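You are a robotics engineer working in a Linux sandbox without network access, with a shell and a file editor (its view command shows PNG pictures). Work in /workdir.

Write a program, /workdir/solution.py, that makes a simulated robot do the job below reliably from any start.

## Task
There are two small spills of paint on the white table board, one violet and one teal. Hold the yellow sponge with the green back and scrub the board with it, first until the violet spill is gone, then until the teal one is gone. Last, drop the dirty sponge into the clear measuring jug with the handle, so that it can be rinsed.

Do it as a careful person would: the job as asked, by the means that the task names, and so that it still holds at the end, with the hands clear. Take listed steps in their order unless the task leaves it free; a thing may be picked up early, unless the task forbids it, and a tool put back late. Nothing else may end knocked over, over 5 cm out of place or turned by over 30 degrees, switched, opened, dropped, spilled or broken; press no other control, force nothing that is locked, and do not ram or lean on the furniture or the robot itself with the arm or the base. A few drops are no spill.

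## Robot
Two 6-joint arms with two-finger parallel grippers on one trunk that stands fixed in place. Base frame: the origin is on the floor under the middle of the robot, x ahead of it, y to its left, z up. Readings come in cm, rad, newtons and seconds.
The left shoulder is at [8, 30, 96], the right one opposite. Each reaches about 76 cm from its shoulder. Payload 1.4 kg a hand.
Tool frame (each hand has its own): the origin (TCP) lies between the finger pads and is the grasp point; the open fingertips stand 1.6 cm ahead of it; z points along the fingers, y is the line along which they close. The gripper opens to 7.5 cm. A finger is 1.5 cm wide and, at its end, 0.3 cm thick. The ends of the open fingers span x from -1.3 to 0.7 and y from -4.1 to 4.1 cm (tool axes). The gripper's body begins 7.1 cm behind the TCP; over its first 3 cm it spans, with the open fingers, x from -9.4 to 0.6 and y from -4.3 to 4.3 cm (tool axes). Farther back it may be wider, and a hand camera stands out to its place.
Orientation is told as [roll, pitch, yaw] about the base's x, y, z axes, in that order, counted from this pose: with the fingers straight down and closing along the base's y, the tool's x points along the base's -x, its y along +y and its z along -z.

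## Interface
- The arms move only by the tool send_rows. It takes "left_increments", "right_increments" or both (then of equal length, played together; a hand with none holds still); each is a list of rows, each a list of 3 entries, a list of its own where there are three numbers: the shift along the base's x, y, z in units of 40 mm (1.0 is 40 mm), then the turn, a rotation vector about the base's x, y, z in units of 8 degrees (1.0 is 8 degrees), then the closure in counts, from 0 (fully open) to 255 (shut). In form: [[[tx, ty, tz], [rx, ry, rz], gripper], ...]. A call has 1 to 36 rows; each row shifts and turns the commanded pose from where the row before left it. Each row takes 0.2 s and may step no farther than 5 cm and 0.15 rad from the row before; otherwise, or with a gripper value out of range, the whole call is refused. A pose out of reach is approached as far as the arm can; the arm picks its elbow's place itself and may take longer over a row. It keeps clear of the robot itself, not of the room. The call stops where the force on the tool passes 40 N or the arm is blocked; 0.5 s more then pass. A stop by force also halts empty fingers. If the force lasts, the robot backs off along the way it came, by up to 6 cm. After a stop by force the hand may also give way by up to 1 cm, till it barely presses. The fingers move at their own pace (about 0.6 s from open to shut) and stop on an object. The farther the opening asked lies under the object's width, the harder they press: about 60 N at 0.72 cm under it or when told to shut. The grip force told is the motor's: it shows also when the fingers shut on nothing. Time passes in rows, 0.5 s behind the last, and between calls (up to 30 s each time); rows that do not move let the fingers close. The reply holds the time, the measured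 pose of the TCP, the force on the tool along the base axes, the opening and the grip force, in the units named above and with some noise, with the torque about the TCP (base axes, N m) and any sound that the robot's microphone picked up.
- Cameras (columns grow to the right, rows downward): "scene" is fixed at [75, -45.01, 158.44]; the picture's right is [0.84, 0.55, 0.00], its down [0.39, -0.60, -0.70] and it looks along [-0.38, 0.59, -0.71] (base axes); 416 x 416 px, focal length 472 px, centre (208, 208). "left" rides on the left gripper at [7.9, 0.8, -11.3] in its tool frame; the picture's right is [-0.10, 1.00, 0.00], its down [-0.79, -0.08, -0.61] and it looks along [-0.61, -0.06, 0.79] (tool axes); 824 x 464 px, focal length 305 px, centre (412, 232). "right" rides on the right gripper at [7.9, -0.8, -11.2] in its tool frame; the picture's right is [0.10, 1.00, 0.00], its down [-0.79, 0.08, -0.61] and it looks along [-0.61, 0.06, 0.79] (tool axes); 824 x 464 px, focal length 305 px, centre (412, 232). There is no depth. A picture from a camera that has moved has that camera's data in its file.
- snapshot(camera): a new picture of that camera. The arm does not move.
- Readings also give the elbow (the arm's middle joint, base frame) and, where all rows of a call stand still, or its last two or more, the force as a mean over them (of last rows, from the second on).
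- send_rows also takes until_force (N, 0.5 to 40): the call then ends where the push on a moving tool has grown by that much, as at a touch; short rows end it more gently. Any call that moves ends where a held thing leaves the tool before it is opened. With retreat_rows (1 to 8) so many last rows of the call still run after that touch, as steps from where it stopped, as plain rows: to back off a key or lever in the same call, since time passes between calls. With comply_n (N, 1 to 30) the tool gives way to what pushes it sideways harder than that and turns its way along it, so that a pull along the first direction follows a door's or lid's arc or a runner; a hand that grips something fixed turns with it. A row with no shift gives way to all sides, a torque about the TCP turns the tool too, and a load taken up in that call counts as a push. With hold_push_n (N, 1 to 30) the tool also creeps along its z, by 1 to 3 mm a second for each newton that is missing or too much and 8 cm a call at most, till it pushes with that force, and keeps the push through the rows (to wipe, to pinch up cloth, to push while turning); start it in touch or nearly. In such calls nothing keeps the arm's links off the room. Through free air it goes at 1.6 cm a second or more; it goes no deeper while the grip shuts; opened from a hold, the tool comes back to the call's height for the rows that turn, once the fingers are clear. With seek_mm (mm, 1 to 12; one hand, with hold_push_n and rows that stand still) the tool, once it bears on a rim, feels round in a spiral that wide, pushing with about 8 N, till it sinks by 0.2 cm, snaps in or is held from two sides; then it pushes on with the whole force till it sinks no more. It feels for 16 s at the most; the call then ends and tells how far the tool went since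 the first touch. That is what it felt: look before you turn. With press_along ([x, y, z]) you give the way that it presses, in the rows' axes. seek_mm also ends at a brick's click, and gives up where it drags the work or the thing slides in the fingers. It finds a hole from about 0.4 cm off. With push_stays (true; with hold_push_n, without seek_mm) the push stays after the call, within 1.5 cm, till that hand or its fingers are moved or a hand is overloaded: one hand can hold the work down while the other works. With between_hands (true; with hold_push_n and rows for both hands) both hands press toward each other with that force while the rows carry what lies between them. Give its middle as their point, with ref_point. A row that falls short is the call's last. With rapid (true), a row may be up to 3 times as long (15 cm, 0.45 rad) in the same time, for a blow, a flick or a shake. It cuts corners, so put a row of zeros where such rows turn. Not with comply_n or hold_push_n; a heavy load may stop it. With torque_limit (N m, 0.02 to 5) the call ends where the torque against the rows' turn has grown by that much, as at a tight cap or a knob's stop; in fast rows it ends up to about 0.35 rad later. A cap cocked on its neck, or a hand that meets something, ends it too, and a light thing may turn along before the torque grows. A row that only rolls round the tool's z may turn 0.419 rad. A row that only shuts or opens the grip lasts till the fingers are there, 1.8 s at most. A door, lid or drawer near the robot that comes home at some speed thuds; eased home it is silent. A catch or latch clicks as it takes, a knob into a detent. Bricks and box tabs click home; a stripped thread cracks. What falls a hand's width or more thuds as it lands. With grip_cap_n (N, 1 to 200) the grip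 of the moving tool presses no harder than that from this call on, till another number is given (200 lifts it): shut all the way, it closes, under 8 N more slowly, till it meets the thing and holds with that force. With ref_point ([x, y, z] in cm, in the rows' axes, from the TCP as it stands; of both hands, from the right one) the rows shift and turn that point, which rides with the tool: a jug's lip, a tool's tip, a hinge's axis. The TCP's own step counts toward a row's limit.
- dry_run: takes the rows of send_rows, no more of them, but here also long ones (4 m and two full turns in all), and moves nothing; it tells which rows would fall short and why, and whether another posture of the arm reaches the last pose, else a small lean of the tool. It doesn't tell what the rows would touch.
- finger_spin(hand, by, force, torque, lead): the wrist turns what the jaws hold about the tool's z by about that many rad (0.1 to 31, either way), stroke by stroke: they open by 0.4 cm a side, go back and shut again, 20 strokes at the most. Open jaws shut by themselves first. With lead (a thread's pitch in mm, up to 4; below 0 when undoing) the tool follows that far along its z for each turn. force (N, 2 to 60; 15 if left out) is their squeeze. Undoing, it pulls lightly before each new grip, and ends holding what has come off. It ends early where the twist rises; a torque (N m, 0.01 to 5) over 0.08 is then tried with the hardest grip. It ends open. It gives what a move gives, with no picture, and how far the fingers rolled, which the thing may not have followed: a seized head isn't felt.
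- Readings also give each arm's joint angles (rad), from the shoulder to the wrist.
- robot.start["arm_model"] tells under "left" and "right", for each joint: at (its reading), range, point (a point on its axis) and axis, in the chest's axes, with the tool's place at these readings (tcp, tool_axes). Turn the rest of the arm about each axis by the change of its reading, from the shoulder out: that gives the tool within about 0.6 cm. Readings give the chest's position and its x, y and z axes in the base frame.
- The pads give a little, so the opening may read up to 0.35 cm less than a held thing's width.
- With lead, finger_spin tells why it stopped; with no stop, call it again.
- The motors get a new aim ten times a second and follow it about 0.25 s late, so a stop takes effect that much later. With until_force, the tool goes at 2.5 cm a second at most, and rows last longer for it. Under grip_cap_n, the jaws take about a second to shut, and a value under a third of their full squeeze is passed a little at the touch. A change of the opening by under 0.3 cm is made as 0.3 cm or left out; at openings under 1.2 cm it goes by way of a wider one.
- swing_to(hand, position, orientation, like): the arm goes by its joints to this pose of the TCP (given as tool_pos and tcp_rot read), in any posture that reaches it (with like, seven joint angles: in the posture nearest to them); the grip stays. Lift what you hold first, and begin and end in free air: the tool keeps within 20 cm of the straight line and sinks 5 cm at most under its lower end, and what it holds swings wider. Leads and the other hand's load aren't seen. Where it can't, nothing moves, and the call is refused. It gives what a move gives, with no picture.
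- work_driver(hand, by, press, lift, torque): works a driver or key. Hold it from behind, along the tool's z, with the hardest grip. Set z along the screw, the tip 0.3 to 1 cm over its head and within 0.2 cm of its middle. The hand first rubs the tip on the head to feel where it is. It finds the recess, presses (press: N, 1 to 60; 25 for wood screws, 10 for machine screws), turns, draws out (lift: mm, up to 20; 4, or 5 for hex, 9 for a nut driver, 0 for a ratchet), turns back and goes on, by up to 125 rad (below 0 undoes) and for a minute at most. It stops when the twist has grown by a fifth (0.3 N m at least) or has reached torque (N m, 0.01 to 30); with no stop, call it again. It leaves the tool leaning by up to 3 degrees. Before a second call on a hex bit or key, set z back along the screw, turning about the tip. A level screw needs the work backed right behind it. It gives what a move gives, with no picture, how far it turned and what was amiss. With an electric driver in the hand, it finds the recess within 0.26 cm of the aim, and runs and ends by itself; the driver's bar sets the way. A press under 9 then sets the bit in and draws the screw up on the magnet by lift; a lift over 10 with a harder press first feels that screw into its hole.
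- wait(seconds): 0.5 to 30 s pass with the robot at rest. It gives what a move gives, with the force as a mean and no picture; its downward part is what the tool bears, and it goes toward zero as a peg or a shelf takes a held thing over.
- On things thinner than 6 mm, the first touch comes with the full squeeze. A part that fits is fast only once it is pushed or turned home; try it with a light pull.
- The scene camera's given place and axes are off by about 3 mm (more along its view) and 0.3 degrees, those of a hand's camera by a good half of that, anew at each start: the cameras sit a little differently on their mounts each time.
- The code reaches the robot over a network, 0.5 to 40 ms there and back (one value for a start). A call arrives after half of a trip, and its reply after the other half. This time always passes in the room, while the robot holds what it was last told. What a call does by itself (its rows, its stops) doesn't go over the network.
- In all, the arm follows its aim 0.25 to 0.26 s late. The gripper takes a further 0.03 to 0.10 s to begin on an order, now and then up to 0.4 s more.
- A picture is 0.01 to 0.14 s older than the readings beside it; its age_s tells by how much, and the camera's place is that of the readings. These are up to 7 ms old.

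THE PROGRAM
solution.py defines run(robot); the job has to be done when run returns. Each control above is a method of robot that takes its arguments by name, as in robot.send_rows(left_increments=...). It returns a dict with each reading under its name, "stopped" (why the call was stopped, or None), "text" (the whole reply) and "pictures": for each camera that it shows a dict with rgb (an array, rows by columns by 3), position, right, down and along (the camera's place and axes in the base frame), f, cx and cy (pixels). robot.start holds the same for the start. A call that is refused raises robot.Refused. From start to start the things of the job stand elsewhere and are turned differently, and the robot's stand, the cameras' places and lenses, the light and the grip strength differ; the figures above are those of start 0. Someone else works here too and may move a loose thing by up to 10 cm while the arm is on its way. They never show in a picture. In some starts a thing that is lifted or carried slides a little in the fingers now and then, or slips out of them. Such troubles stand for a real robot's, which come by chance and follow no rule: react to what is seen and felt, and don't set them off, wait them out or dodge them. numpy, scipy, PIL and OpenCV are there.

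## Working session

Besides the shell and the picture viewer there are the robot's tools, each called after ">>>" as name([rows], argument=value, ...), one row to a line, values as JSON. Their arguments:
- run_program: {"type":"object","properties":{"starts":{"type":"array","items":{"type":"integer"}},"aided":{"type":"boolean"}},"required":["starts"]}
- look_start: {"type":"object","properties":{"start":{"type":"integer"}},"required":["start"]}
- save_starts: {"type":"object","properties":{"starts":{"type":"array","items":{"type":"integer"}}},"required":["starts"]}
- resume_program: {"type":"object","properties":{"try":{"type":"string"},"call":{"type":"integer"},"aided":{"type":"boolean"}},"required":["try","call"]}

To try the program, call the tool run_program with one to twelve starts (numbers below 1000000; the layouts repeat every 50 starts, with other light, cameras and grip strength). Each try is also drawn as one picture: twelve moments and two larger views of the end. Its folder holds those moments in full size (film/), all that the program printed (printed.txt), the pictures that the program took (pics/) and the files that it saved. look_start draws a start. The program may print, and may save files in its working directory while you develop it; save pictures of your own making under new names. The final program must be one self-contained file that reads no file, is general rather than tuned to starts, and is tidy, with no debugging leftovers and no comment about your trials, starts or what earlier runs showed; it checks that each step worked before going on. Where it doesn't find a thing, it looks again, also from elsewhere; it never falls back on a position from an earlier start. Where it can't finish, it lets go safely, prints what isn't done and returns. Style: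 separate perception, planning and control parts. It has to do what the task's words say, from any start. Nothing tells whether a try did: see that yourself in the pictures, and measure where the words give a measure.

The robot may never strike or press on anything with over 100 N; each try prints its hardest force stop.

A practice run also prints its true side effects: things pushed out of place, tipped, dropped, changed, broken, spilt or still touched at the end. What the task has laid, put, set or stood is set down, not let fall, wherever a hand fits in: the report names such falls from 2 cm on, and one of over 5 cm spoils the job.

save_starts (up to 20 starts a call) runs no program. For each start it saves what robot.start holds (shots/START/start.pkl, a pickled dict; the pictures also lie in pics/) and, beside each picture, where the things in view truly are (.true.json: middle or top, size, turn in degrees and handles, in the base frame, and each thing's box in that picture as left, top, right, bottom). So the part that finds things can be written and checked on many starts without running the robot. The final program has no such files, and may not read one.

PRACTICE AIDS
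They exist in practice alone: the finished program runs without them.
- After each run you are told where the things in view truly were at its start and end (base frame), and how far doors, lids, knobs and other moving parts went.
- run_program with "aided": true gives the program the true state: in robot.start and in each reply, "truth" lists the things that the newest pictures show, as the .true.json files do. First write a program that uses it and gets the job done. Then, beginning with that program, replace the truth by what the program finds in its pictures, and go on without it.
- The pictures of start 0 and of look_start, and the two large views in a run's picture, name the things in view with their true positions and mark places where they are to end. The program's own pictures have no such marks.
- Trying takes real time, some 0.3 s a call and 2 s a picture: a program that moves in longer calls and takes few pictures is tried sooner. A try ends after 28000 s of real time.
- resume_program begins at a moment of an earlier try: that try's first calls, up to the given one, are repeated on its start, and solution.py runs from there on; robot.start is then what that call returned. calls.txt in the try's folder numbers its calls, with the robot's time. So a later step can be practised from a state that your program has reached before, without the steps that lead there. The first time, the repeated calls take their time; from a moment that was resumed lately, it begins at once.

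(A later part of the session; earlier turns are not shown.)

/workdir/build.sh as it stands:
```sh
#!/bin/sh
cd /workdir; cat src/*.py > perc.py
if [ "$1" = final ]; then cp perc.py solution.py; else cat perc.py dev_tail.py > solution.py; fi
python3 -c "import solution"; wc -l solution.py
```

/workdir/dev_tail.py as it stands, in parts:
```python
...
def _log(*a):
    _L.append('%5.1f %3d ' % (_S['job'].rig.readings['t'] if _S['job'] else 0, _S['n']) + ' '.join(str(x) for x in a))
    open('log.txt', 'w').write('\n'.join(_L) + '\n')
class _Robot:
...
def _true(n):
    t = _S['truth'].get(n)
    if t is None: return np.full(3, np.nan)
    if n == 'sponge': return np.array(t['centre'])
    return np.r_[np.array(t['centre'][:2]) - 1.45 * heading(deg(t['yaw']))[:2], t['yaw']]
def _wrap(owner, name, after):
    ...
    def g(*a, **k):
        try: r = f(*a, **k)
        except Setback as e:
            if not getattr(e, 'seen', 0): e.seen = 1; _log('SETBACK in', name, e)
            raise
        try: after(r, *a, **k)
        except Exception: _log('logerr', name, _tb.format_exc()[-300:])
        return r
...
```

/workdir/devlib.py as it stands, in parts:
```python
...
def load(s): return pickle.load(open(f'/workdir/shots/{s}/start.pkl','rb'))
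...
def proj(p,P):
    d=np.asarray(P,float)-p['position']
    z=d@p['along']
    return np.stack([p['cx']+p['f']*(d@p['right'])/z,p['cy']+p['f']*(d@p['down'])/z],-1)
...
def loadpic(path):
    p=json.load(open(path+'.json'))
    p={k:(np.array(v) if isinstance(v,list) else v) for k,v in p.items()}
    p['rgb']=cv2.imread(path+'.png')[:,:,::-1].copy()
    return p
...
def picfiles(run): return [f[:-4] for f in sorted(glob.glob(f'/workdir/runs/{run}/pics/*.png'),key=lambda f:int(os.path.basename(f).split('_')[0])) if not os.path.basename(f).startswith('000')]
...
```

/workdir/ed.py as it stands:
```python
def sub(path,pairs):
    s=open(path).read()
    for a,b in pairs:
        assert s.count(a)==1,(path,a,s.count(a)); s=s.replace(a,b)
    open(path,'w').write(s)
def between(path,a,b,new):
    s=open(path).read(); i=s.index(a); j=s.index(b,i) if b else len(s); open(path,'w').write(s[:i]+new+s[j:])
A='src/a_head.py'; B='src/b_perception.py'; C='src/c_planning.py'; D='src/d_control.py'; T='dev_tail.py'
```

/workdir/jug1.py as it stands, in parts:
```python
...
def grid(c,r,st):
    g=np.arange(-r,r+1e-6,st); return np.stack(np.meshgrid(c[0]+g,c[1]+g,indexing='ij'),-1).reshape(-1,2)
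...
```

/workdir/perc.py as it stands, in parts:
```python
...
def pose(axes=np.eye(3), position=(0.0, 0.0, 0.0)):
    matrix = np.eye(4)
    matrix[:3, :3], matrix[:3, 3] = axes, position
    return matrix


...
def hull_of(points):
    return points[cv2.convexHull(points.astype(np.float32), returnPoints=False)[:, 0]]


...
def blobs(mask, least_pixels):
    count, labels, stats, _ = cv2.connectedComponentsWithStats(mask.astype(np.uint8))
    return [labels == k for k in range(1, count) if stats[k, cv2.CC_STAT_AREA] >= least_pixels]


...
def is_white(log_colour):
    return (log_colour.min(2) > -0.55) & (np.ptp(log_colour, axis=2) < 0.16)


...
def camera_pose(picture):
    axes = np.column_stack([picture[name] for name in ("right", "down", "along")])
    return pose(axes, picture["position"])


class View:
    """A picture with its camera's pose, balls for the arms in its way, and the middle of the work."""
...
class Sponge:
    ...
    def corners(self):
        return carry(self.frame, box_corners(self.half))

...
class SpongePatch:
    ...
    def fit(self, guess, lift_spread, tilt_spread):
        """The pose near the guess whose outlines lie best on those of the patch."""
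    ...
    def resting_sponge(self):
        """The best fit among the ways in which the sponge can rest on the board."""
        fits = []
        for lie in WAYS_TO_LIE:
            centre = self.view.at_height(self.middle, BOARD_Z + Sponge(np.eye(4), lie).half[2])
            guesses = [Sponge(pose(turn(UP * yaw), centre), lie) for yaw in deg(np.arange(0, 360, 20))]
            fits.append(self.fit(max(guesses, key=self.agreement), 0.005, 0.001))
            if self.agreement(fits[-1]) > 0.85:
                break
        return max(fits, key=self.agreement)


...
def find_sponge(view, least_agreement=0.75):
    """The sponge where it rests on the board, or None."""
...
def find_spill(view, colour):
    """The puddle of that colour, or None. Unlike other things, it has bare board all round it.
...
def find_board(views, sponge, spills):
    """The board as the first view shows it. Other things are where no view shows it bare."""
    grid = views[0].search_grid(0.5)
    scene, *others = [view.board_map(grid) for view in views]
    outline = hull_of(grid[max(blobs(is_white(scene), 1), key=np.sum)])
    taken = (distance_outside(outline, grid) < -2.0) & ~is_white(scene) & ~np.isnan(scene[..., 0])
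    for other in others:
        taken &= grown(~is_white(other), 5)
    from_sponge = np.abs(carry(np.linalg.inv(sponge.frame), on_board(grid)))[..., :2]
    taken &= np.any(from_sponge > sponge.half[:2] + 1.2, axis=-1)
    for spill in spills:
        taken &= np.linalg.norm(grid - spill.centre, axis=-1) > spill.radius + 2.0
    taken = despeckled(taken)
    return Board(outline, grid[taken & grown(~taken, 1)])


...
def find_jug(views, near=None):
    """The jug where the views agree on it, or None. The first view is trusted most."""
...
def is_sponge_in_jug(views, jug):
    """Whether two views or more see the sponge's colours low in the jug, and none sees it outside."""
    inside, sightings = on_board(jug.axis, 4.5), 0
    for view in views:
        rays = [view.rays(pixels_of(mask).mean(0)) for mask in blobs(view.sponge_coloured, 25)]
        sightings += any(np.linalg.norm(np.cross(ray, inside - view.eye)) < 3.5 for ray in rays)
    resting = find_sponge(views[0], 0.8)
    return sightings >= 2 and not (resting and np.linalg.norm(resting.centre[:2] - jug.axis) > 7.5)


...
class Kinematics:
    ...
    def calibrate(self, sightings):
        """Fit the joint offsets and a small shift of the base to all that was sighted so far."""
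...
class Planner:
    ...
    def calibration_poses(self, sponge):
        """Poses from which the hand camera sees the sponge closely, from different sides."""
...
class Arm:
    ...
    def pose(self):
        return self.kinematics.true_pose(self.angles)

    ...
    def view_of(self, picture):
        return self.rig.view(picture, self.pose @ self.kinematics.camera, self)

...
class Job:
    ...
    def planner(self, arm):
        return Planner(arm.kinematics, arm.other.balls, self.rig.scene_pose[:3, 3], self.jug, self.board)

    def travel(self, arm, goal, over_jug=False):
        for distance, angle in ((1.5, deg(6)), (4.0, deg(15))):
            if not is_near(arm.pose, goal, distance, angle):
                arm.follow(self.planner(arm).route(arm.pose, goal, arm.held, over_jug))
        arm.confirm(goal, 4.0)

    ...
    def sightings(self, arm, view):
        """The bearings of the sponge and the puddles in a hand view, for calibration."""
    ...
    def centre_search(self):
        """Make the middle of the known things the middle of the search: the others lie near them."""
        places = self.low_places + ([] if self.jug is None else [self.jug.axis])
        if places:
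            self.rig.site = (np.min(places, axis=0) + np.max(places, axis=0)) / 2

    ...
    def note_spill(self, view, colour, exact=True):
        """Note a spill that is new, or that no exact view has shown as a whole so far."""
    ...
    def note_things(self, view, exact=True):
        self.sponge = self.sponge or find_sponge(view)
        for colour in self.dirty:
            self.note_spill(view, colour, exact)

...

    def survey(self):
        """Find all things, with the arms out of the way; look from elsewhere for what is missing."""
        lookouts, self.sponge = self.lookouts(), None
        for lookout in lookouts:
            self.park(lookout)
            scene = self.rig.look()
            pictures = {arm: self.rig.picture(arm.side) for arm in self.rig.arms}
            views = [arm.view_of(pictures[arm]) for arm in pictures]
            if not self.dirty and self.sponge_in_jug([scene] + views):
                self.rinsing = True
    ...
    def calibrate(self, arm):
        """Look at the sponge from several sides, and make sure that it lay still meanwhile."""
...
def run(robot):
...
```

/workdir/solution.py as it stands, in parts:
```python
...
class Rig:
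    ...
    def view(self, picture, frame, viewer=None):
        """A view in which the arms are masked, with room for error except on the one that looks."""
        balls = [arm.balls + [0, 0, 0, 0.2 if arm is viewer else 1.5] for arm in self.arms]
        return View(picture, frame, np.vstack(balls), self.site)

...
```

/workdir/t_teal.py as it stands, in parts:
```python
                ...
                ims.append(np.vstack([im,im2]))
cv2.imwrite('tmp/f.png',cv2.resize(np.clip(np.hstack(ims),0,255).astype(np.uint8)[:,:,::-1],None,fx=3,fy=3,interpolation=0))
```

```bash
cd /workdir && python3 - <<'E'
from ed import *
sub(D,[
('''            for view in views:
                self.note_things(view, exact=False)
            jug = find_jug([scene] + views)
            self.jug = jug or self.jug
            self.centre_search()
''','''            for view, colour in product(views, self.dirty):
                self.note_spill(view, colour, exact=False)
            jug = find_jug([scene] + views)
            self.jug = jug or self.jug
            if self.sponge is None and self.jug is not None:
                glimpse = next(filter(None, map(find_sponge, views)), None)
                self.sponge = glimpse and self.look_closer(glimpse)
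            self.centre_search()
'''),
('''    def survey(self):
''','''    def look_closer(self, glimpse):
        """Place a sponge that the scene camera misses: from close by, with the puddles as landmarks."""
        arm = min(self.rig.arms, key=lambda each: np.linalg.norm(each.kinematics.base - glimpse.centre)
                  + 25 * (not each.calibrated))
        sponge = None
        for tool in self.planner(arm).calibration_poses(glimpse):
            with suppress(Shortfall):
                self.travel(arm, tool)
                picture = self.rig.picture(arm.side)
                arm.kinematics.calibrate(self.sightings(arm, arm.view_of(picture)))
                sponge = find_sponge(arm.view_of(picture), 0.85) or sponge
        return sponge

    def survey(self):
'''),
])
E
cat >> dev_tail.py <<'E'
_wrap(Job, 'look_closer', lambda r, j, g: _log('closer', g.centre, g.half, '->', r and (r.centre, r.half, round(np.degrees(np.arctan2(r.frame[1, 0], r.frame[0, 0])))), 'true', _true('sponge')))
_wrap(globals(), 'find_board', lambda r, *a: _D.setdefault('board', []).append((r.outline, r.clutter)))
E
./build.sh; awk 'length>106' src/*.py; cat lg.sh
```

```text
1749 solution.py
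#!/bin/sh
# lg.sh run [grep -v pattern]
sed 's/np.float64//g; s/array//g; s/[(]\+\[/[/g; s/\][)]\+/]/g; s/  \+/ /g; s/, /,/g' runs/$1/log.txt | grep -Ev "${2:-^$}" | cut -c1-${3:-200}
```

>>> run_program(starts=[400627], aided=true)

```text
start 400627: the program ran to its end; ended at 292 s after 185 calls; force stops 0; side effects: none; picture: runs/042_start400627/film.png
truly, at the start (base frame, cm): sponge middle [24.2, -38.4, 77.6]; measuring jug middle [47.9, -16.3, 83.2], turned -22.0 degrees; spirit level middle [43.5, -56.0, 78.6], turned -90.0 degrees; paint tray middle [67.5, 30.0, 81.1], turned to 0.0 degrees (shut 0.0, open 360.0); turntable middle [67.2, 29.9, 77.9], turned -90.0 degrees; dial middle [68.0, -43.0, 80.8], turned to 0.0 degrees (shut 0.0, open 355.0); cream grip mat middle [69.8, 27.0, 76.2], turned -80.0 degrees; wet bloom painting middle [72.2, 27.7, 83.6], turned -115.0 degrees; timer middle [68.0, -43.0, 77.7], turned -90.0 degrees; flat brush middle [54.0, -63.0, 76.8], turned -90.0 degrees; magenta-tipped stir stick middle [56.5, 63.5, 76.1], turned -4.0 degrees; paper towel middle [77.7, -19.6, 76.0], its own corners [[62.7, -6.7, 76.1], [64.9, -34.6, 76.0], [92.7, -32.4, 76.0], [90.5, -4.6, 76.1]], 100% lying open; violet-tipped stir stick middle [57.0, 66.5, 76.1], turned 2.0 degrees; gas knob of the torch middle [80.6, -42.0, 89.0], turned to 0.0 degrees (shut 0.0, open 90.0); black-tipped stir stick middle [56.0, 69.7, 76.1], turned -1.0 degrees
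truly, at the end (base frame, cm): sponge middle [47.5, -15.3, 81.1]; measuring jug middle [47.9, -16.3, 83.2], turned -22.0 degrees; spirit level middle [43.5, -56.0, 78.6], turned -90.0 degrees; flat brush middle [54.0, -63.0, 76.8], turned -90.0 degrees
truly, parts that move: paint tray turns from 0 (shut) to 360 (open) degrees: 0 at the start, 0 to 0 on the way, 0 at the end; dial turns from 0 (shut) to 355 (open) degrees: 0 at the start, 0 to 0 on the way, 0 at the end; gas knob of the torch turns from 0 (shut) to 90 (open) degrees: 0 at the start, 0 to 0 on the way, 0 at the end; medium pump slides from 0 (shut) to 13 (open) mm: -0 at the start, -0 to -0 on the way, -0 at the end
Setback: the jug is not where it was
Both spills are gone and the sponge is in the jug.
```

```bash
cd /workdir && ./lg.sh 042_start400627 ' lap | calib |track none' 230; python3 - <<'E'
import pickle
from devlib import *
D=pickle.load(open('runs/042_start400627/dev.pkl','rb'))
fs=picfiles('042_start400627'); sc=[f for f in fs if f.endswith('scene')]
ims=[]
for f in [sc[1]]+sc[-5:]:
    p=loadpic(f); im=p['rgb'][:,:,::-1].copy()
    if f==sc[1]:
        o,c=D['board'][0]
        cv2.polylines(im,[proj(p,np.c_[o,np.full(len(o),76)]).astype(np.int32)],True,(0,0,255))
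        for u in proj(p,np.c_[c,np.full(len(c),76)]).astype(int): im[u[1]%416,u[0]%416]=(255,0,0)
    im=cv2.resize(im,None,fx=1.3,fy=1.3); cv2.putText(im,os.path.basename(f),(5,20),0,0.7,(0,0,255),2); ims.append(im)
cv2.imwrite('tmp/f.png',np.vstack([np.hstack(ims[:3]),np.hstack(ims[3:])]))
E
```

```text
 0.0 1 jug [ 46.43,-15.06],[328,344],5) true [ 46.56 -15.76 -22. ] [('0_scene',0.65,[ 46.4,-15.1]]
 0.0 1 jug [ 46.38,-15.09],[328,344],5) true [ 46.56 -15.76 -22. ] [('0_scene',0.65,[ 46.4,-15.1]]
 11.5 5 park [[ 30.,-42.,106.],[ 0.,15.],[ 28.,34.,110.],[-40.,45.]]
 11.5 8 jug [ 46.44,-15.1 ],[336,348],4) true [ 46.56 -15.76 -22. ] [('1_scene',0.66,[ 46.4,-15.1],('2_right',0.61,[ 46.3,-15. ],('3_left',0.24,[ 45.6,-15.2]]
 37.6 22 closer [ 22.71 -27.74 77.6 ] [4.55 3.08 1.6 ] -> [ 23.82,-37.95,77.81],[4.55,3.08,1.6 ],153) true [ 24.2 -38.4 77.6]
 40.9 23 park [[ 30.,-42.,106.],[ 0.,15.],[ 28.,34.,110.],[-40.,45.]]
 40.9 23 survey rinsing False sponge [ 23.82,-37.95,77.81],[0.,0.,1.] true [ 24.2 -38.4 77.6] {'violet': [ 29.77,-20.67],False),'teal': [ 27.84,-49.32],True)}
 68.6 38 park [[ 30.,-42.,106.],[ 0.,15.],[ 28.,34.,110.],[-40.,45.]]
 68.6 41 jug [ 46.57,-15.1 ],[332,344],4) true [ 46.56 -15.76 -22. ] [('18_scene',0.67,[ 46.6,-15.1],('19_right',0.61,[ 46.,-15.],('20_left',0.21,[ 45.6,-15.2]]
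 68.6 42 SHORT 10 the arm can: row 9 (row 9: joint 4 at its end (1 is at the shoulder); short by 0.3 cm and 0.0 rad)
 94.6 55 closer [ 22.61 -27.53 77.6 ] [4.55 3.08 1.6 ] -> [ 23.93,-37.92,77.8 ],[4.55,3.08,1.6 ],153) true [ 24.2 -38.4 77.6]
 97.9 56 park [[ 30.,-42.,106.],[ 0.,15.],[ 28.,34.,110.],[-40.,45.]]
 97.9 56 survey rinsing False sponge [ 23.93,-37.92,77.8 ],[0.,0.,1.] true [ 24.2 -38.4 77.6] {'violet': [ 29.77,-20.67],False),'teal': [ 27.84,-49.32],True)}
 97.9 56 choose right 0.7 [ 23.93 -37.92 78.6 ] [-27. -3. -0.] shift None clutter 30.9
101.0 59 jug [ 46.37,-15.1 ],[328,344],5) true [ 46.56 -15.76 -22. ] [('28_scene',0.67,[ 46.4,-15.1],('29_left',0.23,[ 45.6,-15.1]]
106.8 68 closed in err in tool [0.07 0.12 0.12] seen-plan [-0.31 0.11 0.31] seen-true [-0.58 0.59 0.51]
106.8 69 STOP stopped in row 2 (right hand): the held thing left the tool; the commanded pose is now the
111.7 72 hold 3.17 8.5 held [0.03 0. 1.51] seen [-0.18 0. 2.17] pitch -8 ag 0.86 35_right est-true [-0.57 0.57 0.37] tcp [ 23.38 -37.81 86.88] [-27. -5. 0.]
114.5 75 hold 3.17 9.2 held [0.03 0. 1.51] seen [-0.18 0.01 2.18] pitch -8 ag 0.86 36_right est-true [-0.56 0.62 0.32] tcp [ 29.14 -32.69 88.14] [-7. -3. 0.]
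114.5 77 jug [ 46.57,-15.1 ],[328,344],5) true [ 46.56 -15.76 -22. ] [('37_scene',0.68,[ 46.6,-15.1],('38_left',0.23,[ 45.6,-15.4]]
119.5 79 hold 3.17 8.5 held [0.03 0. 1.51] seen [-0.17 -0.04 2.17] pitch -7 ag 0.86 39_right est-true [-0.68 0.27 0.29] tcp [ 29.61 -20.52 86.1 ] [86. -3. -0.]
119.5 81 jug None true [ 46.56 -15.76 -22. ] [('40_scene',0.0,[ 44.1,-18.3],('41_left',0.23,[ 45.6,-15.4]]
126.5 88 down [ 0.13 -0.04 -0.08] F [-1.0,0.3,7.5] [86. -3. 0.]
126.5 88 spiral [3. 3. 4.5 4.5 4.5 4.5 4.5 4.5 4.5 4.5 4.5 3.75] 1.6
172.2 101 hold 3.17 8.5 held [0.03 0. 1.51] seen [-0.18 -0. 2.2 ] pitch -8 ag 0.87 42_right est-true [-0.56 0.57 0.31] tcp [ 29.04 -32.54 88.12] [-7. -3. 0.]
172.2 103 jug [ 46.07,-15.3 ],[328,344],5) true [ 46.56 -15.76 -22. ] [('43_scene',0.67,[ 46.1,-15.3],('44_left',0.26,[ 45.6,-15.4]]
172.2 103 remains violet [] insight 0.97 ['36_right','37_scene','42_right','43_scene']
174.5 105 hold 3.17 8.5 held [0.03 0. 1.51] seen [-0.17 0. 2.25] pitch -7 ag 0.87 45_right est-true [-0.65 0.76 0.27] tcp [ 29.25 -29.59 87.78] [-23. -3. 0.]
174.5 107 jug [ 45.97,-15.3 ],[332,344],4) true [ 46.56 -15.76 -22. ] [('46_scene',0.67,[ 46. ,-15.3],('47_left',0.26,[ 45.6,-15.4]]
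177.4 109 hold 3.17 8.4 held [0.03 0. 1.51] seen [-0.17 -0.03 2.19] pitch -7 ag 0.86 48_right est-true [-0.05 0.8 0.37] tcp [ 27.72 -49.17 86.29] [-42. -3. 0.]
177.4 111 jug [ 46.37,-15.1 ],[328,344],5) true [ 46.56 -15.76 -22. ] [('49_scene',0.67,[ 46.4,-15.1],('50_left',0.28,[ 45.6,-15.4]]
183.7 117 down [ 0.08 -0.07 0.33] F [0.0,-0.3,4.9] [-42. -3. 0.]
183.7 117 spiral [4.5 4.5 4.5 4.5 4.5 4.5 4.5 4.5 4.5 4.5 4.5 4.5] 0.0
227.1 129 hold 3.17 8.0 held [0.03 0. 1.51] seen [-0.18 -0.01 2.28] pitch -8 ag 0.86 51_right est-true [-0.72 0.7 0.35] tcp [ 29.47 -29.44 88.36] [-23. -2. 0.]
227.1 131 jug [ 46.37,-15.1 ],[328,344],5) true [ 46.56 -15.76 -22. ] [('52_scene',0.66,[ 46.4,-15.1],('53_left',0.2,[ 45.6,-15.4]]
227.1 131 remains teal [] insight 1.00 ['45_right','46_scene','51_right','52_scene']
232.6 133 hold 3.17 8.2 held [0.03 0. 1.51] seen [-0.12 0.25 2.15] pitch -6 ag 0.85 54_right est-true [-0.96 0.86 -0.46] tcp [ 41.93 -16.86 104.45] [16. 83. 4.]
232.6 135 jug None true [ 46.56 -15.76 -22. ] [('55_scene',0.34,[ 46.8,-15.1],('56_left',0.24,[ 45.6,-15.4]]
232.6 135 SETBACK in drop the jug is not where it was
247.8 143 down [ 0.13 -0.01 0.05] F [-0.6,-0.6,7.2] [66. -3. 0.]
249.9 144 release right [ 29.91 -20.6 79.38] [67. -3. -0.]
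255.7 146 park [[ 30.,-42.,106.],[ 0.,15.],[ 28.,34.,110.],[-40.,45.]]
255.7 149 jug [ 46.36,-15.09],[332,348],5) true [ 46.56 -15.76 -22. ] [('57_scene',0.66,[ 46.4,-15.1],('58_right',0.5,[ 45.7,-15. ],('59_left',0.24,[ 45.6,-15.4]]
255.7 149 injug False [('57_scene',[],('58_right',[],('59_left',[]] true [ 30.8 -20.9 77.6]
255.7 149 jug [ 46.34,-15.08],[332,348],5) true [ 46.56 -15.76 -22. ] [('57_scene',0.66,[ 46.4,-15.1],('58_right',0.51,[ 46.7,-14.6],('59_left',0.62,[ 46. ,-14.9]]
255.7 149 park [[ 30.,-42.,106.],[ 0.,15.],[ 28.,34.,110.],[-40.,45.]]
255.7 149 survey rinsing False sponge [ 30.69,-20.35,77.6 ],[0.,0.,1.] true [ 30.8 -20.9 77.6] {'violet': [ 29.77,-20.67],False),'teal': [ 27.82,-49.34],True)}
255.7 149 choose right 0.7 [ 30.69 -20.35 78.4 ] [66. 24. 0.] shift None clutter 14.6
261.4 152 jug [ 46.14,-15.08],[332,344],4) true [ 46.56 -15.76 -22. ] [('60_scene',0.26,[ 47.1,-15. ],('61_left',0.62,[ 46.1,-15.1]]
267.8 162 closed in err in tool [0.07 0.01 0.03] seen-plan [-0.89 -0.36 0.18] seen-true [-1. 0.19 0.18]
271.7 165 hold 3.25 8.2 held [0.4 0. 1.36] seen [0.38 0.1 1.82] pitch 21 ag 0.88 67_right est-true [-0.68 0.37 -0.02] tcp [ 29.5 -20.79 85.99] [67. 22. 2.]
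276.2 167 hold 3.25 8.5 held [0.4 0. 1.36] seen [0.54 0.08 2.1 ] pitch 27 ag 0.87 68_right est-true [-0.72 0.95 -0.34] tcp [ 42.2 -16.52 105.45] [ 168. 90. -147.]
276.2 169 jug [ 46.03,-14.89],[224,344],7) true [ 46.56 -15.76 -22. ] [('69_scene',0.32,[ 45.7,-15.5],('70_left',0.62,[ 46. ,-14.9]]
280.6 173 hold 3.25 8.2 held [0.4 0. 1.36] seen [0.54 0.09 2.11] pitch 27 ag 0.87 71_right est-true [-0.84 0.79 -0.22] tcp [ 45.78 -15.28 98.97] [-148. 90. 168.]
280.6 175 jug [ 46.14,-14.98],[332,344],4) true [ 46.56 -15.76 -22. ] [('72_scene',0.23,[ 46.4,-15.1],('73_left',0.66,[ 46.1,-15. ]]
283.5 179 jug [ 46.34,-15.88],[324,348],7) true [ 46.56 -15.76 -22. ] [('74_scene',0.17,[ 46.7,-15. ],('75_left',0.74,[ 46.3,-15.9]]
285.5 180 release right [ 45.75 -15.29 94.82] [-88. 90. 109.]
291.7 182 park [[ 30.,-42.,106.],[ 0.,15.],[ 28.,34.,110.],[-40.,45.]]
291.7 185 jug [ 46.45,-15.07],[332,348],5) true [ 46.56 -15.76 -22. ] [('76_scene',0.67,[ 46.5,-15.2],('77_right',0.56,[ 46.7,-14.8],('78_left',0.61,[ 46.1,-15. ]]
291.7 185 injug True [('76_scene',[1.9],('77_right',[1.9],('78_left',[2.6]] true [ 47.5 -15.3 81.1]
291.7 185 survey rinsing True sponge None true [ 47.5 -15.3 81.1] {'violet': [ 29.77,-20.67],False),'teal': [ 27.82,-49.34],True)}
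```

View /workdir/tmp/f.png

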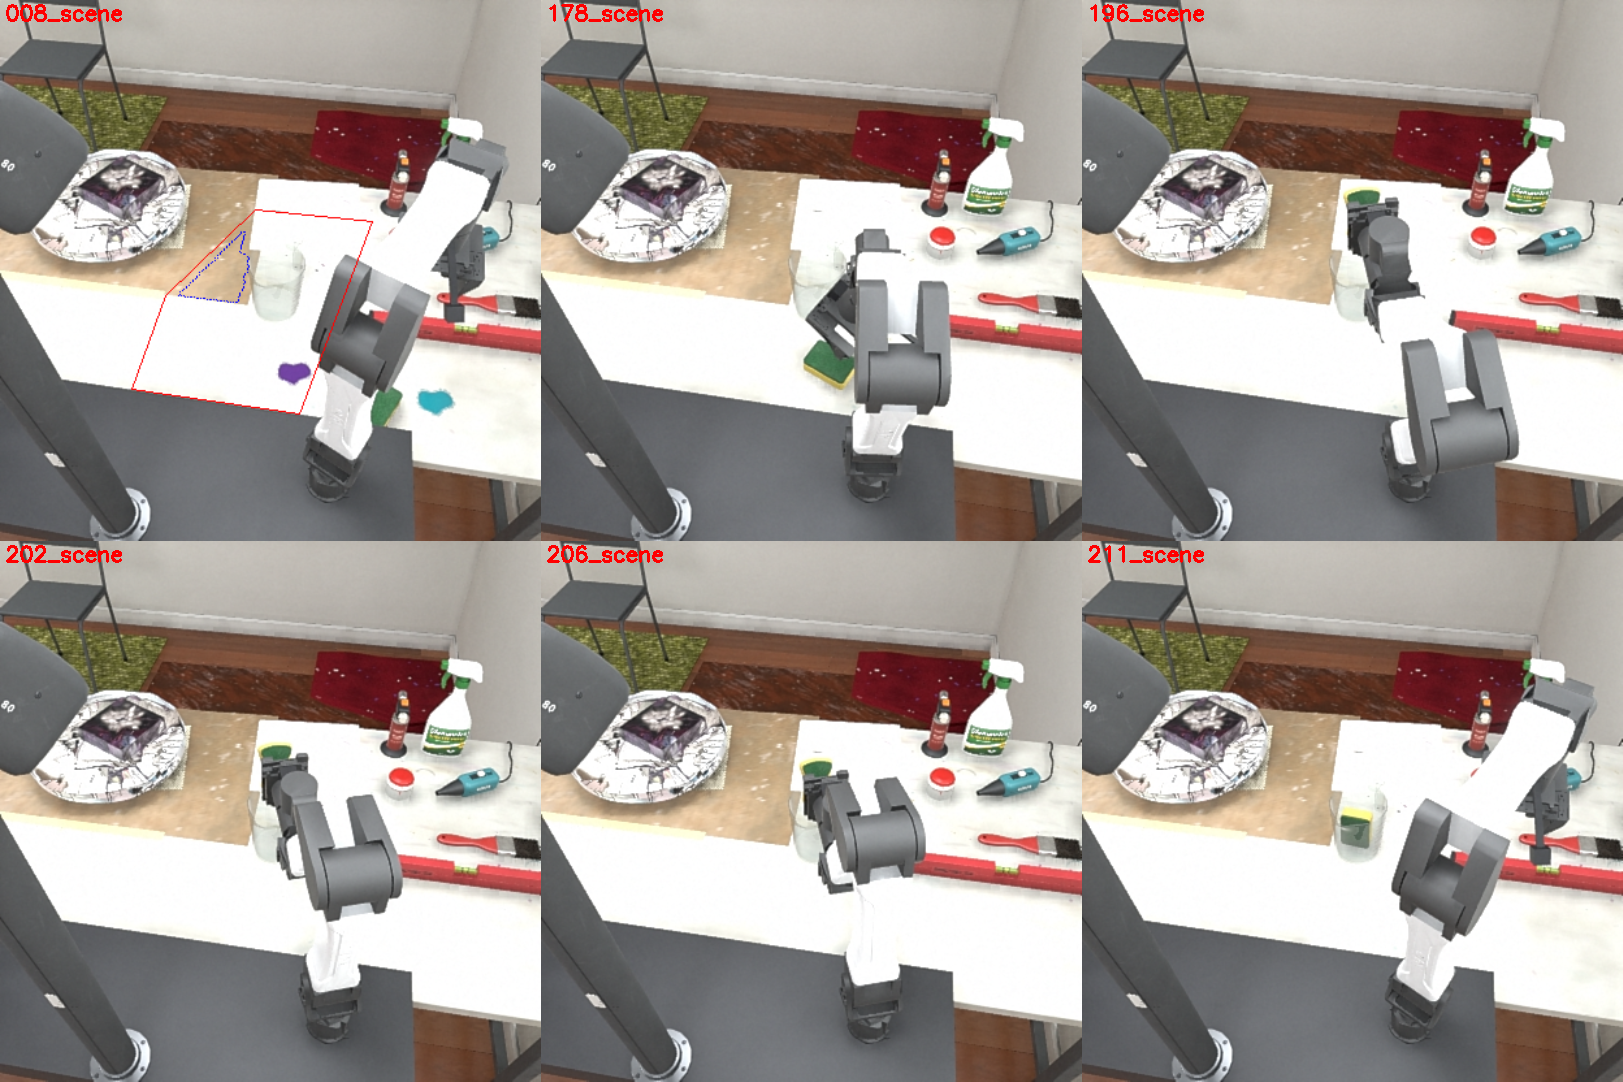

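```bash
cd /workdir && cp perc.py tmp/perc_old.py && python3 - <<'E'
from ed import *
sub(B,[
('''    outline = hull_of(grid[max(blobs(is_white(scene), 1), key=np.sum)])
''','''    # An arm in front of the board cuts it in parts. Those with a spill belong to it like the largest.
    largest, *parts = sorted((grid[blob] for blob in blobs(is_white(scene), 1)), key=len, reverse=True)
    parts = [part for part, spill in product(parts, spills)
             if cdist(part, [spill.centre]).min() < spill.radius + 2.0]
    outline = hull_of(np.vstack([largest] + parts))
'''),
('''self.fit(max(guesses, key=self.agreement), 0.005, 0.001))''','''self.fit(max(guesses, key=self.agreement), 0.0005, 0.0001))'''),
])
E
./build.sh; awk 'length>106' src/*.py
cat > t_board2.py <<'E'
# old and new board outline and sponge fit on the first survey of runs
import sys,glob,os,pickle
sys.path.insert(0,'tmp')
import perc as N, perc_old as O, numpy as np, cv2
from devlib import loadpic,picfiles,proj
from multiprocessing import Pool
NO=np.array([[0,0,-500,1.]])
def one(run):
    fs=picfiles(run); k=[i for i,p in enumerate(fs) if p.endswith('scene')]
    if len(k)<3 or not fs[0].endswith('001_scene'): return None
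    site=np.array([35,-32.] if int(run.split('start')[1])%50==27 else [50,0.]); p=loadpic(fs[k[1]]); balls=NO
    if os.path.exists(f'runs/{run}/dev.pkl'):
        try: balls=[v[2] for v in pickle.load(open(f'runs/{run}/dev.pkl','rb'))['views'] if v[0]=='1_scene'][0]
        except Exception: pass
    out=[]
    for M in (O,N):
        v=M.View(p,M.camera_pose(p),balls,site); s=M.find_sponge(v); sp=[x for x in (M.find_spill(v,c) for c in M.COLOURS) if x]
        s0=s or M.Sponge(M.pose(position=(24,-38,77.6)),np.eye(3))
        b=M.find_board([v],s0,sp); out.append((s,b))
    (s1,b1),(s2,b2)=out
    A=lambda b: cv2.contourArea(b.outline.astype(np.float32))
    d=0 if s1 is None and s2 is None else np.linalg.norm(s1.corners[:,None]-s2.corners,axis=2).min(1).max()
    im=p['rgb'][:,:,::-1].copy()
    for b,c in ((b1,(0,0,255)),(b2,(0,200,0))): cv2.polylines(im,[proj(p,np.c_[b.outline,np.full(len(b.outline),76)]).astype(np.int32)],True,c)
    for u in proj(p,np.c_[b2.clutter,np.full(len(b2.clutter),76)]).astype(int): im[u[1]%416,u[0]%416]=(255,0,0)
    return run,round(A(b1)),round(A(b2)),round(d,2),im
if __name__=='__main__':
    runs=[r[5:] for r in sorted(glob.glob('runs/*_start*')) if int(r[5:8])>=19]
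    R=[r for r in Pool(4).map(one,runs,1) if r]
    odd=[r for r in R if r[2]>r[1]*1.02 or r[3]>0.1]
    for r in odd: print(*r[:4])
    print(len(R),max(r[3] for r in R))
    ims=[r[4] for r in odd[:8]]; ims+=[ims[0]*0]*(-len(ims)%4)
    cv2.imwrite('tmp/f.png',np.vstack([np.hstack(ims[i:i+4]) for i in range(0,len(ims),4)]))
E
python3 t_board2.py; python3 t_closer.py | cut -c1-62 | awk 'NR%3==0'
```

```text
1753 solution.py
041_start400627 3301 4424 0
042_start400627 1985 3958 0
141 0.01
start37      11 |   -   0.0/1 0.1/1   -   0.2/1 0.4/1 0.6/2 | 
start49      12 | 0.2/1 0.2/1 0.2/0 0.2/1 0.1/0 0.4/0 1.1/1 | 
start128914  12 | 0.2/1 0.5/0 0.3/0 0.2/2 0.3/1 0.6/0 0.4/1 | 
start162219  11 | 0.7/2 0.2/1 0.2/1 0.2/1 0.1/0 0.3/1 0.1/0 | 
start62303   10 | 0.5/1 0.3/1 0.3/1 0.1/1 0.1/1 0.2/1 0.3/1 | 
start95610   8 | 0.3/0 0.8/0 0.4/0   -   0.6/1 0.8/0 0.5/0 | 0
start226227  5 | 0.5/2 1.4/1 1.0/0 0.6/1 0.7/4 0.8/3 0.6/2 | 0
start259535  10 | 0.3/0 0.3/0 0.3/0 0.2/0 0.1/1 0.2/0 0.1/0 | 
start292821  11 | 0.2/0 0.4/0 0.3/0 0.2/1 0.2/1 0.6/0 0.3/0 | 
start151117  6 | 1.4/3 1.5/2 1.5/3 1.1/3 1.4/4 1.2/4 1.5/4 | 1
start400527  8 | 0.4/0 0.3/2 0.2/2 0.1/0 0.2/1 0.0/0 0.2/0 | 0
start411009  6 |   -   0.4/1 0.4/1 0.1/0 0.0/1 0.2/2 0.2/1 | 0
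start444040  8 | 0.1/0 0.2/0 0.0/0 0.3/0 0.3/0 0.3/0 0.8/1 | 0
start400627  16 | 0.0/5 0.6/5 0.1/6 0.0/4   -   0.1/4 0.1/5 0.
```

View /workdir/tmp/f.png

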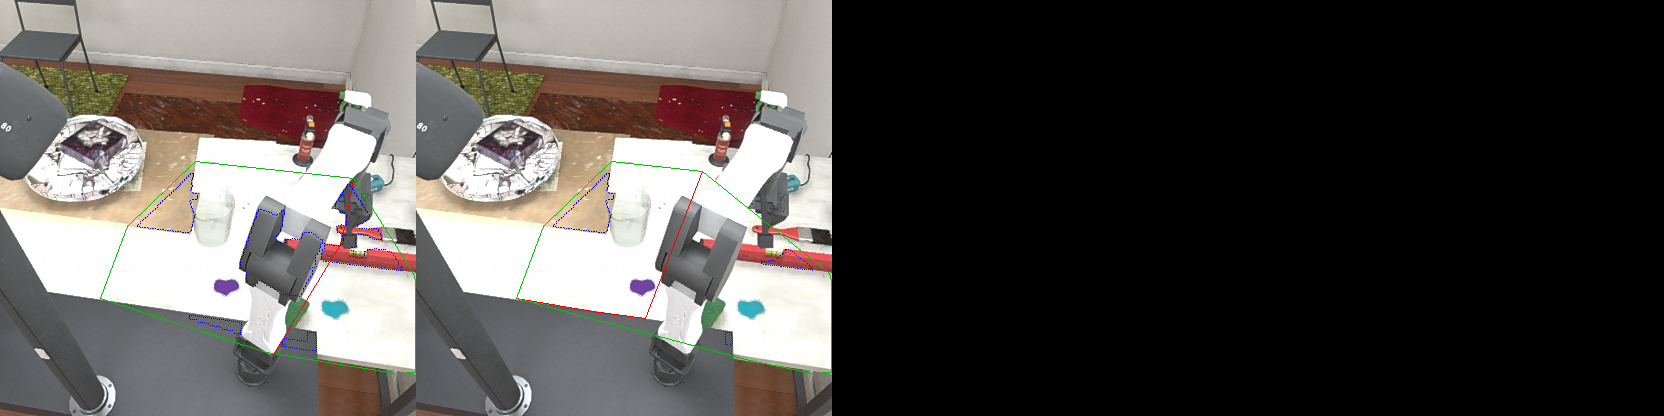

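```bash
cd /workdir && ./build.sh && cat >> solution.py <<'E'
_fs = find_sponge
def find_sponge(view, *a): return None if 'scene' in (view.n or '') else _fs(view, *a)
E
python3 -c "import solution"
```

```text
1753 solution.py
```

>>> run_program(starts=[400627,500003,500018,500020,500040,500009], aided=true)

```text
start 400627: the program ran to its end; ended at 1273 s after 904 calls; force stops 0; side effects: none; picture: runs/043_start400627/film.png
truly, at the start (base frame, cm): sponge middle [24.2, -38.4, 77.6]; measuring jug middle [47.9, -16.3, 83.2], turned -22.0 degrees; spirit level middle [43.5, -56.0, 78.6], turned -90.0 degrees; paint tray middle [67.5, 30.0, 81.1], turned to 0.0 degrees (shut 0.0, open 360.0); turntable middle [67.2, 29.9, 77.9], turned -90.0 degrees; dial middle [68.0, -43.0, 80.8], turned to 0.0 degrees (shut 0.0, open 355.0); cream grip mat middle [69.8, 27.0, 76.2], turned -80.0 degrees; wet bloom painting middle [72.2, 27.7, 83.6], turned -115.0 degrees; timer middle [68.0, -43.0, 77.7], turned -90.0 degrees; flat brush middle [54.0, -63.0, 76.8], turned -90.0 degrees; magenta-tipped stir stick middle [56.5, 63.5, 76.1], turned -4.0 degrees; paper towel middle [77.7, -19.6, 76.0], its own corners [[62.7, -6.7, 76.1], [64.9, -34.6, 76.0], [92.7, -32.4, 76.0], [90.5, -4.6, 76.1]], 100% lying open; violet-tipped stir stick middle [57.0, 66.5, 76.1], turned 2.0 degrees; gas knob of the torch middle [80.6, -42.0, 89.0], turned to 0.0 degrees (shut 0.0, open 90.0); black-tipped stir stick middle [56.0, 69.7, 76.1], turned -1.0 degrees
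truly, at the end (base frame, cm): sponge middle [29.8, -22.1, 77.6]; measuring jug middle [47.9, -16.3, 83.2], turned -22.0 degrees; spirit level middle [43.5, -56.0, 78.6], turned -90.0 degrees; flat brush middle [54.0, -63.0, 76.8], turned -90.0 degrees
truly, parts that move: paint tray turns from 0 (shut) to 360 (open) degrees: 0 at the start, 0 to 0 on the way, 0 at the end; dial turns from 0 (shut) to 355 (open) degrees: 0 at the start, 0 to 0 on the way, 0 at the end; gas knob of the torch turns from 0 (shut) to 90 (open) degrees: 0 at the start, 0 to 0 on the way, 0 at the end; medium pump slides from 0 (shut) to 13 (open) mm: -0 at the start, -0 to -0 on the way, -0 at the end; blower switch slides from 0 (shut) to 14 (open) mm: 0 at the start, 0 to 0 on the way, 0 at the end
Setback: the jug is not where it was
Setback: the jug is not where it was
Setback: the jug is not where it was
Setback: the jug is not where it was
Setback: cannot find the sponge
Setback: the jug is not where it was
Setback: the jug is not where it was
Setback: the jug is not where it was
Setback: the jug is not where it was
Setback: the jug is not where it was
Setback: the jug is not where it was
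Setback: the jug is not where it was
Setback: the jug is not where it was
Setback: the jug is not where it was
Setback: the jug is not where it was
Setback: the jug is not where it was
Not done: the sponge is not seen in the jug.

start 500003: the program ran to its end; ended at 250 s after 158 calls; force stops 0; side effects: none; picture: runs/043_start500003/film.png
truly, at the start (base frame, cm): sponge middle [40.9, -9.7, 77.6]; measuring jug middle [48.0, 21.5, 83.2], turned -77.0 degrees; spirit level middle [70.4, -8.8, 78.6], turned -45.0 degrees; paint tray middle [26.5, 69.0, 81.1], turned to 0.0 degrees (shut 0.0, open 360.0); cream grip mat middle [30.3, 68.5, 76.2], turned -35.0 degrees; paper towel middle [68.8, 41.1, 76.0], its own corners [[49.1, 39.6, 76.1], [70.3, 21.4, 76.0], [88.4, 42.7, 76.0], [67.2, 60.8, 76.1]], 100% lying open
truly, at the end (base frame, cm): sponge middle [47.9, 24.0, 81.2]; measuring jug middle [48.0, 21.5, 83.2], turned -77.0 degrees; wet bloom painting middle [31.5, 70.6, 83.6], turned -70.0 degrees; paint tray middle [26.5, 69.0, 81.1], turned to 0.0 degrees (shut 0.0, open 360.0); cream grip mat middle [30.3, 68.5, 76.2], turned -35.0 degrees
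truly, parts that move: paint tray turns from 0 (shut) to 360 (open) degrees: 0 at the start, 0 to 0 on the way, 0 at the end; dial turns from 0 (shut) to 355 (open) degrees: 0 at the start, 0 to 0 on the way, 0 at the end; medium pump slides from 0 (shut) to 13 (open) mm: -0 at the start, -0 to -0 on the way, -0 at the end; gas knob of the torch turns from 0 (shut) to 90 (open) degrees: 0 at the start, 0 to 0 on the way, 0 at the end; igniter of the torch slides from 0 (shut) to 4 (open) mm: -0 at the start, -0 to -0 on the way, -0 at the end
Both spills are gone and the sponge is in the jug.

start 500018: the program ran to its end; ended at 252 s after 165 calls; force stops 0; side effects: none; picture: runs/043_start500018/film.png
truly, at the start (base frame, cm): sponge middle [54.1, 0.9, 77.6]; measuring jug middle [58.8, 20.0, 83.2], turned 57.0 degrees; paper towel middle [75.8, 41.1, 76.0], its own corners [[56.2, 39.6, 76.1], [77.4, 21.4, 76.0], [95.5, 42.7, 76.0], [74.3, 60.8, 76.1]], 100% lying open; paint tray middle [33.6, 69.0, 81.1], turned to 0.0 degrees (shut 0.0, open 360.0); cream grip mat middle [37.3, 68.5, 76.2], turned -35.0 degrees; spirit level middle [77.4, -8.8, 78.6], turned -45.0 degrees
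truly, at the end (base frame, cm): sponge middle [57.0, 18.0, 81.1]; measuring jug middle [58.8, 20.0, 83.2], turned 58.0 degrees; paint tray middle [33.6, 69.0, 81.1], turned to 0.0 degrees (shut 0.0, open 360.0); wet bloom painting middle [38.5, 70.6, 83.6], turned -70.0 degrees; turntable middle [33.4, 68.7, 77.9], turned -45.0 degrees; cream grip mat middle [37.3, 68.5, 76.2], turned -35.0 degrees
truly, parts that move: paint tray turns from 0 (shut) to 360 (open) degrees: 0 at the start, 0 to 0 on the way, 0 at the end; dial turns from 0 (shut) to 355 (open) degrees: 0 at the start, 0 to 0 on the way, 0 at the end; medium pump slides from 0 (shut) to 13 (open) mm: -0 at the start, -0 to -0 on the way, -0 at the end; gas knob of the torch turns from 0 (shut) to 90 (open) degrees: 0 at the start, 0 to 0 on the way, 0 at the end; igniter of the torch slides from 0 (shut) to 4 (open) mm: -0 at the start, -0 to -0 on the way, -0 at the end
Both spills are gone and the sponge is in the jug.

start 500020: the program ran to its end; ended at 260 s after 161 calls; force stops 0; side effects: none; picture: runs/043_start500020/film.png
truly, at the start (base frame, cm): sponge middle [30.1, -1.9, 77.6]; measuring jug middle [56.7, 17.7, 83.2], turned -111.0 degrees; spirit level middle [53.5, -21.0, 78.6], turned -90.0 degrees; cup of varnish middle [52.0, -48.0, 79.6], turned -90.0 degrees; flat brush middle [64.0, -28.0, 76.8], turned -90.0 degrees; jug of pouring medium middle [72.0, -46.0, 83.3], turned -90.0 degrees; paint blower middle [80.5, -24.1, 78.5], turned -62.0 degrees; dial middle [78.0, -8.0, 80.8], turned to 0.0 degrees (shut 0.0, open 355.0)
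truly, at the end (base frame, cm): sponge middle [57.4, 19.4, 80.8]; measuring jug middle [56.7, 17.7, 83.2], turned -111.0 degrees; cup of varnish middle [52.0, -48.0, 79.6], turned -90.0 degrees; spirit level middle [53.5, -21.0, 78.6], turned -90.0 degrees; medium pump middle [70.1, -46.0, 93.9], slid to -0.0 (shut 0.0, open 1.3)
truly, parts that move: dial turns from 0 (shut) to 355 (open) degrees: 0 at the start, 0 to 0 on the way, 0 at the end; medium pump slides from 0 (shut) to 13 (open) mm: -0 at the start, -0 to -0 on the way, -0 at the end; blower switch slides from 0 (shut) to 14 (open) mm: 0 at the start, 0 to 0 on the way, 0 at the end; gas knob of the torch turns from 0 (shut) to 90 (open) degrees: 0 at the start, 0 to 0 on the way, 0 at the end
Both spills are gone and the sponge is in the jug.

start 500040: the program ran to its end; ended at 253 s after 169 calls; force stops 0; side effects: none; picture: runs/043_start500040/film.png
truly, at the start (base frame, cm): sponge middle [57.4, -11.9, 77.6]; measuring jug middle [62.4, 18.5, 83.2], turned 104.0 degrees; paint tray middle [37.1, 65.5, 81.1], turned to 0.0 degrees (shut 0.0, open 360.0); cream grip mat middle [40.9, 65.0, 76.2], turned -35.0 degrees; wet bloom painting middle [42.1, 67.0, 83.6], turned -70.0 degrees; paper towel middle [79.4, 37.6, 76.0], its own corners [[59.7, 36.0, 76.1], [80.9, 17.9, 76.0], [99.0, 39.1, 76.0], [77.8, 57.2, 76.1]], 100% lying open
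truly, at the end (base frame, cm): sponge middle [63.0, 17.4, 81.0]; measuring jug middle [62.4, 18.5, 83.2], turned 104.0 degrees; paint tray middle [37.1, 65.5, 81.1], turned to 0.0 degrees (shut 0.0, open 360.0); wet bloom painting middle [42.1, 67.0, 83.6], turned -70.0 degrees; turntable middle [37.0, 65.1, 77.9], turned -45.0 degrees; cream grip mat middle [40.9, 65.0, 76.2], turned -35.0 degrees
truly, parts that move: paint tray turns from 0 (shut) to 360 (open) degrees: 0 at the start, 0 to 0 on the way, 0 at the end; dial turns from 0 (shut) to 355 (open) degrees: 0 at the start, 0 to 0 on the way, 0 at the end; medium pump slides from 0 (shut) to 13 (open) mm: -0 at the start, -0 to -0 on the way, -0 at the end; gas knob of the torch turns from 0 (shut) to 90 (open) degrees: 0 at the start, 0 to 0 on the way, 0 at the end; spray cleaner trigger turns from 0 (shut) to 20 (open) degrees: -0 at the start, -0 to -0 on the way, -0 at the end
Both spills are gone and the sponge is in the jug.

start 500009: the program ran to its end; ended at 383 s after 256 calls; force stops 0; side effects: none; picture: runs/043_start500009/film.png
truly, at the start (base frame, cm): sponge middle [47.2, -10.3, 77.6]; measuring jug middle [70.9, 15.6, 83.2], turned 136.0 degrees; paint tray middle [37.1, 65.5, 81.1], turned to 0.0 degrees (shut 0.0, open 360.0); cream grip mat middle [40.9, 65.0, 76.2], turned -35.0 degrees; wet bloom painting middle [42.1, 67.0, 83.6], turned -70.0 degrees; paper towel middle [79.4, 37.6, 76.0], its own corners [[59.7, 36.0, 76.1], [80.9, 17.9, 76.0], [99.0, 39.1, 76.0], [77.8, 57.2, 76.1]], 100% lying open
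truly, at the end (base frame, cm): sponge middle [72.8, 14.9, 81.2]; measuring jug middle [70.9, 15.6, 83.2], turned 136.0 degrees; paint tray middle [37.1, 65.5, 81.1], turned to 0.0 degrees (shut 0.0, open 360.0); wet bloom painting middle [42.1, 67.0, 83.6], turned -70.0 degrees; turntable middle [37.0, 65.1, 77.9], turned -45.0 degrees; cream grip mat middle [40.9, 65.0, 76.2], turned -35.0 degrees
truly, parts that move: paint tray turns from 0 (shut) to 360 (open) degrees: 0 at the start, 0 to 0 on the way, 0 at the end; dial turns from 0 (shut) to 355 (open) degrees: 0 at the start, 0 to 0 on the way, 0 at the end; medium pump slides from 0 (shut) to 13 (open) mm: -0 at the start, -0 to -0 on the way, -0 at the end; gas knob of the torch turns from 0 (shut) to 90 (open) degrees: 0 at the start, 0 to 0 on the way, 0 at the end; spray cleaner trigger turns from 0 (shut) to 20 (open) degrees: -0 at the start, -0 to -0 on the way, -0 at the end
Setback: this hold does not reach the jug
Both spills are gone and the sponge is in the jug.
```

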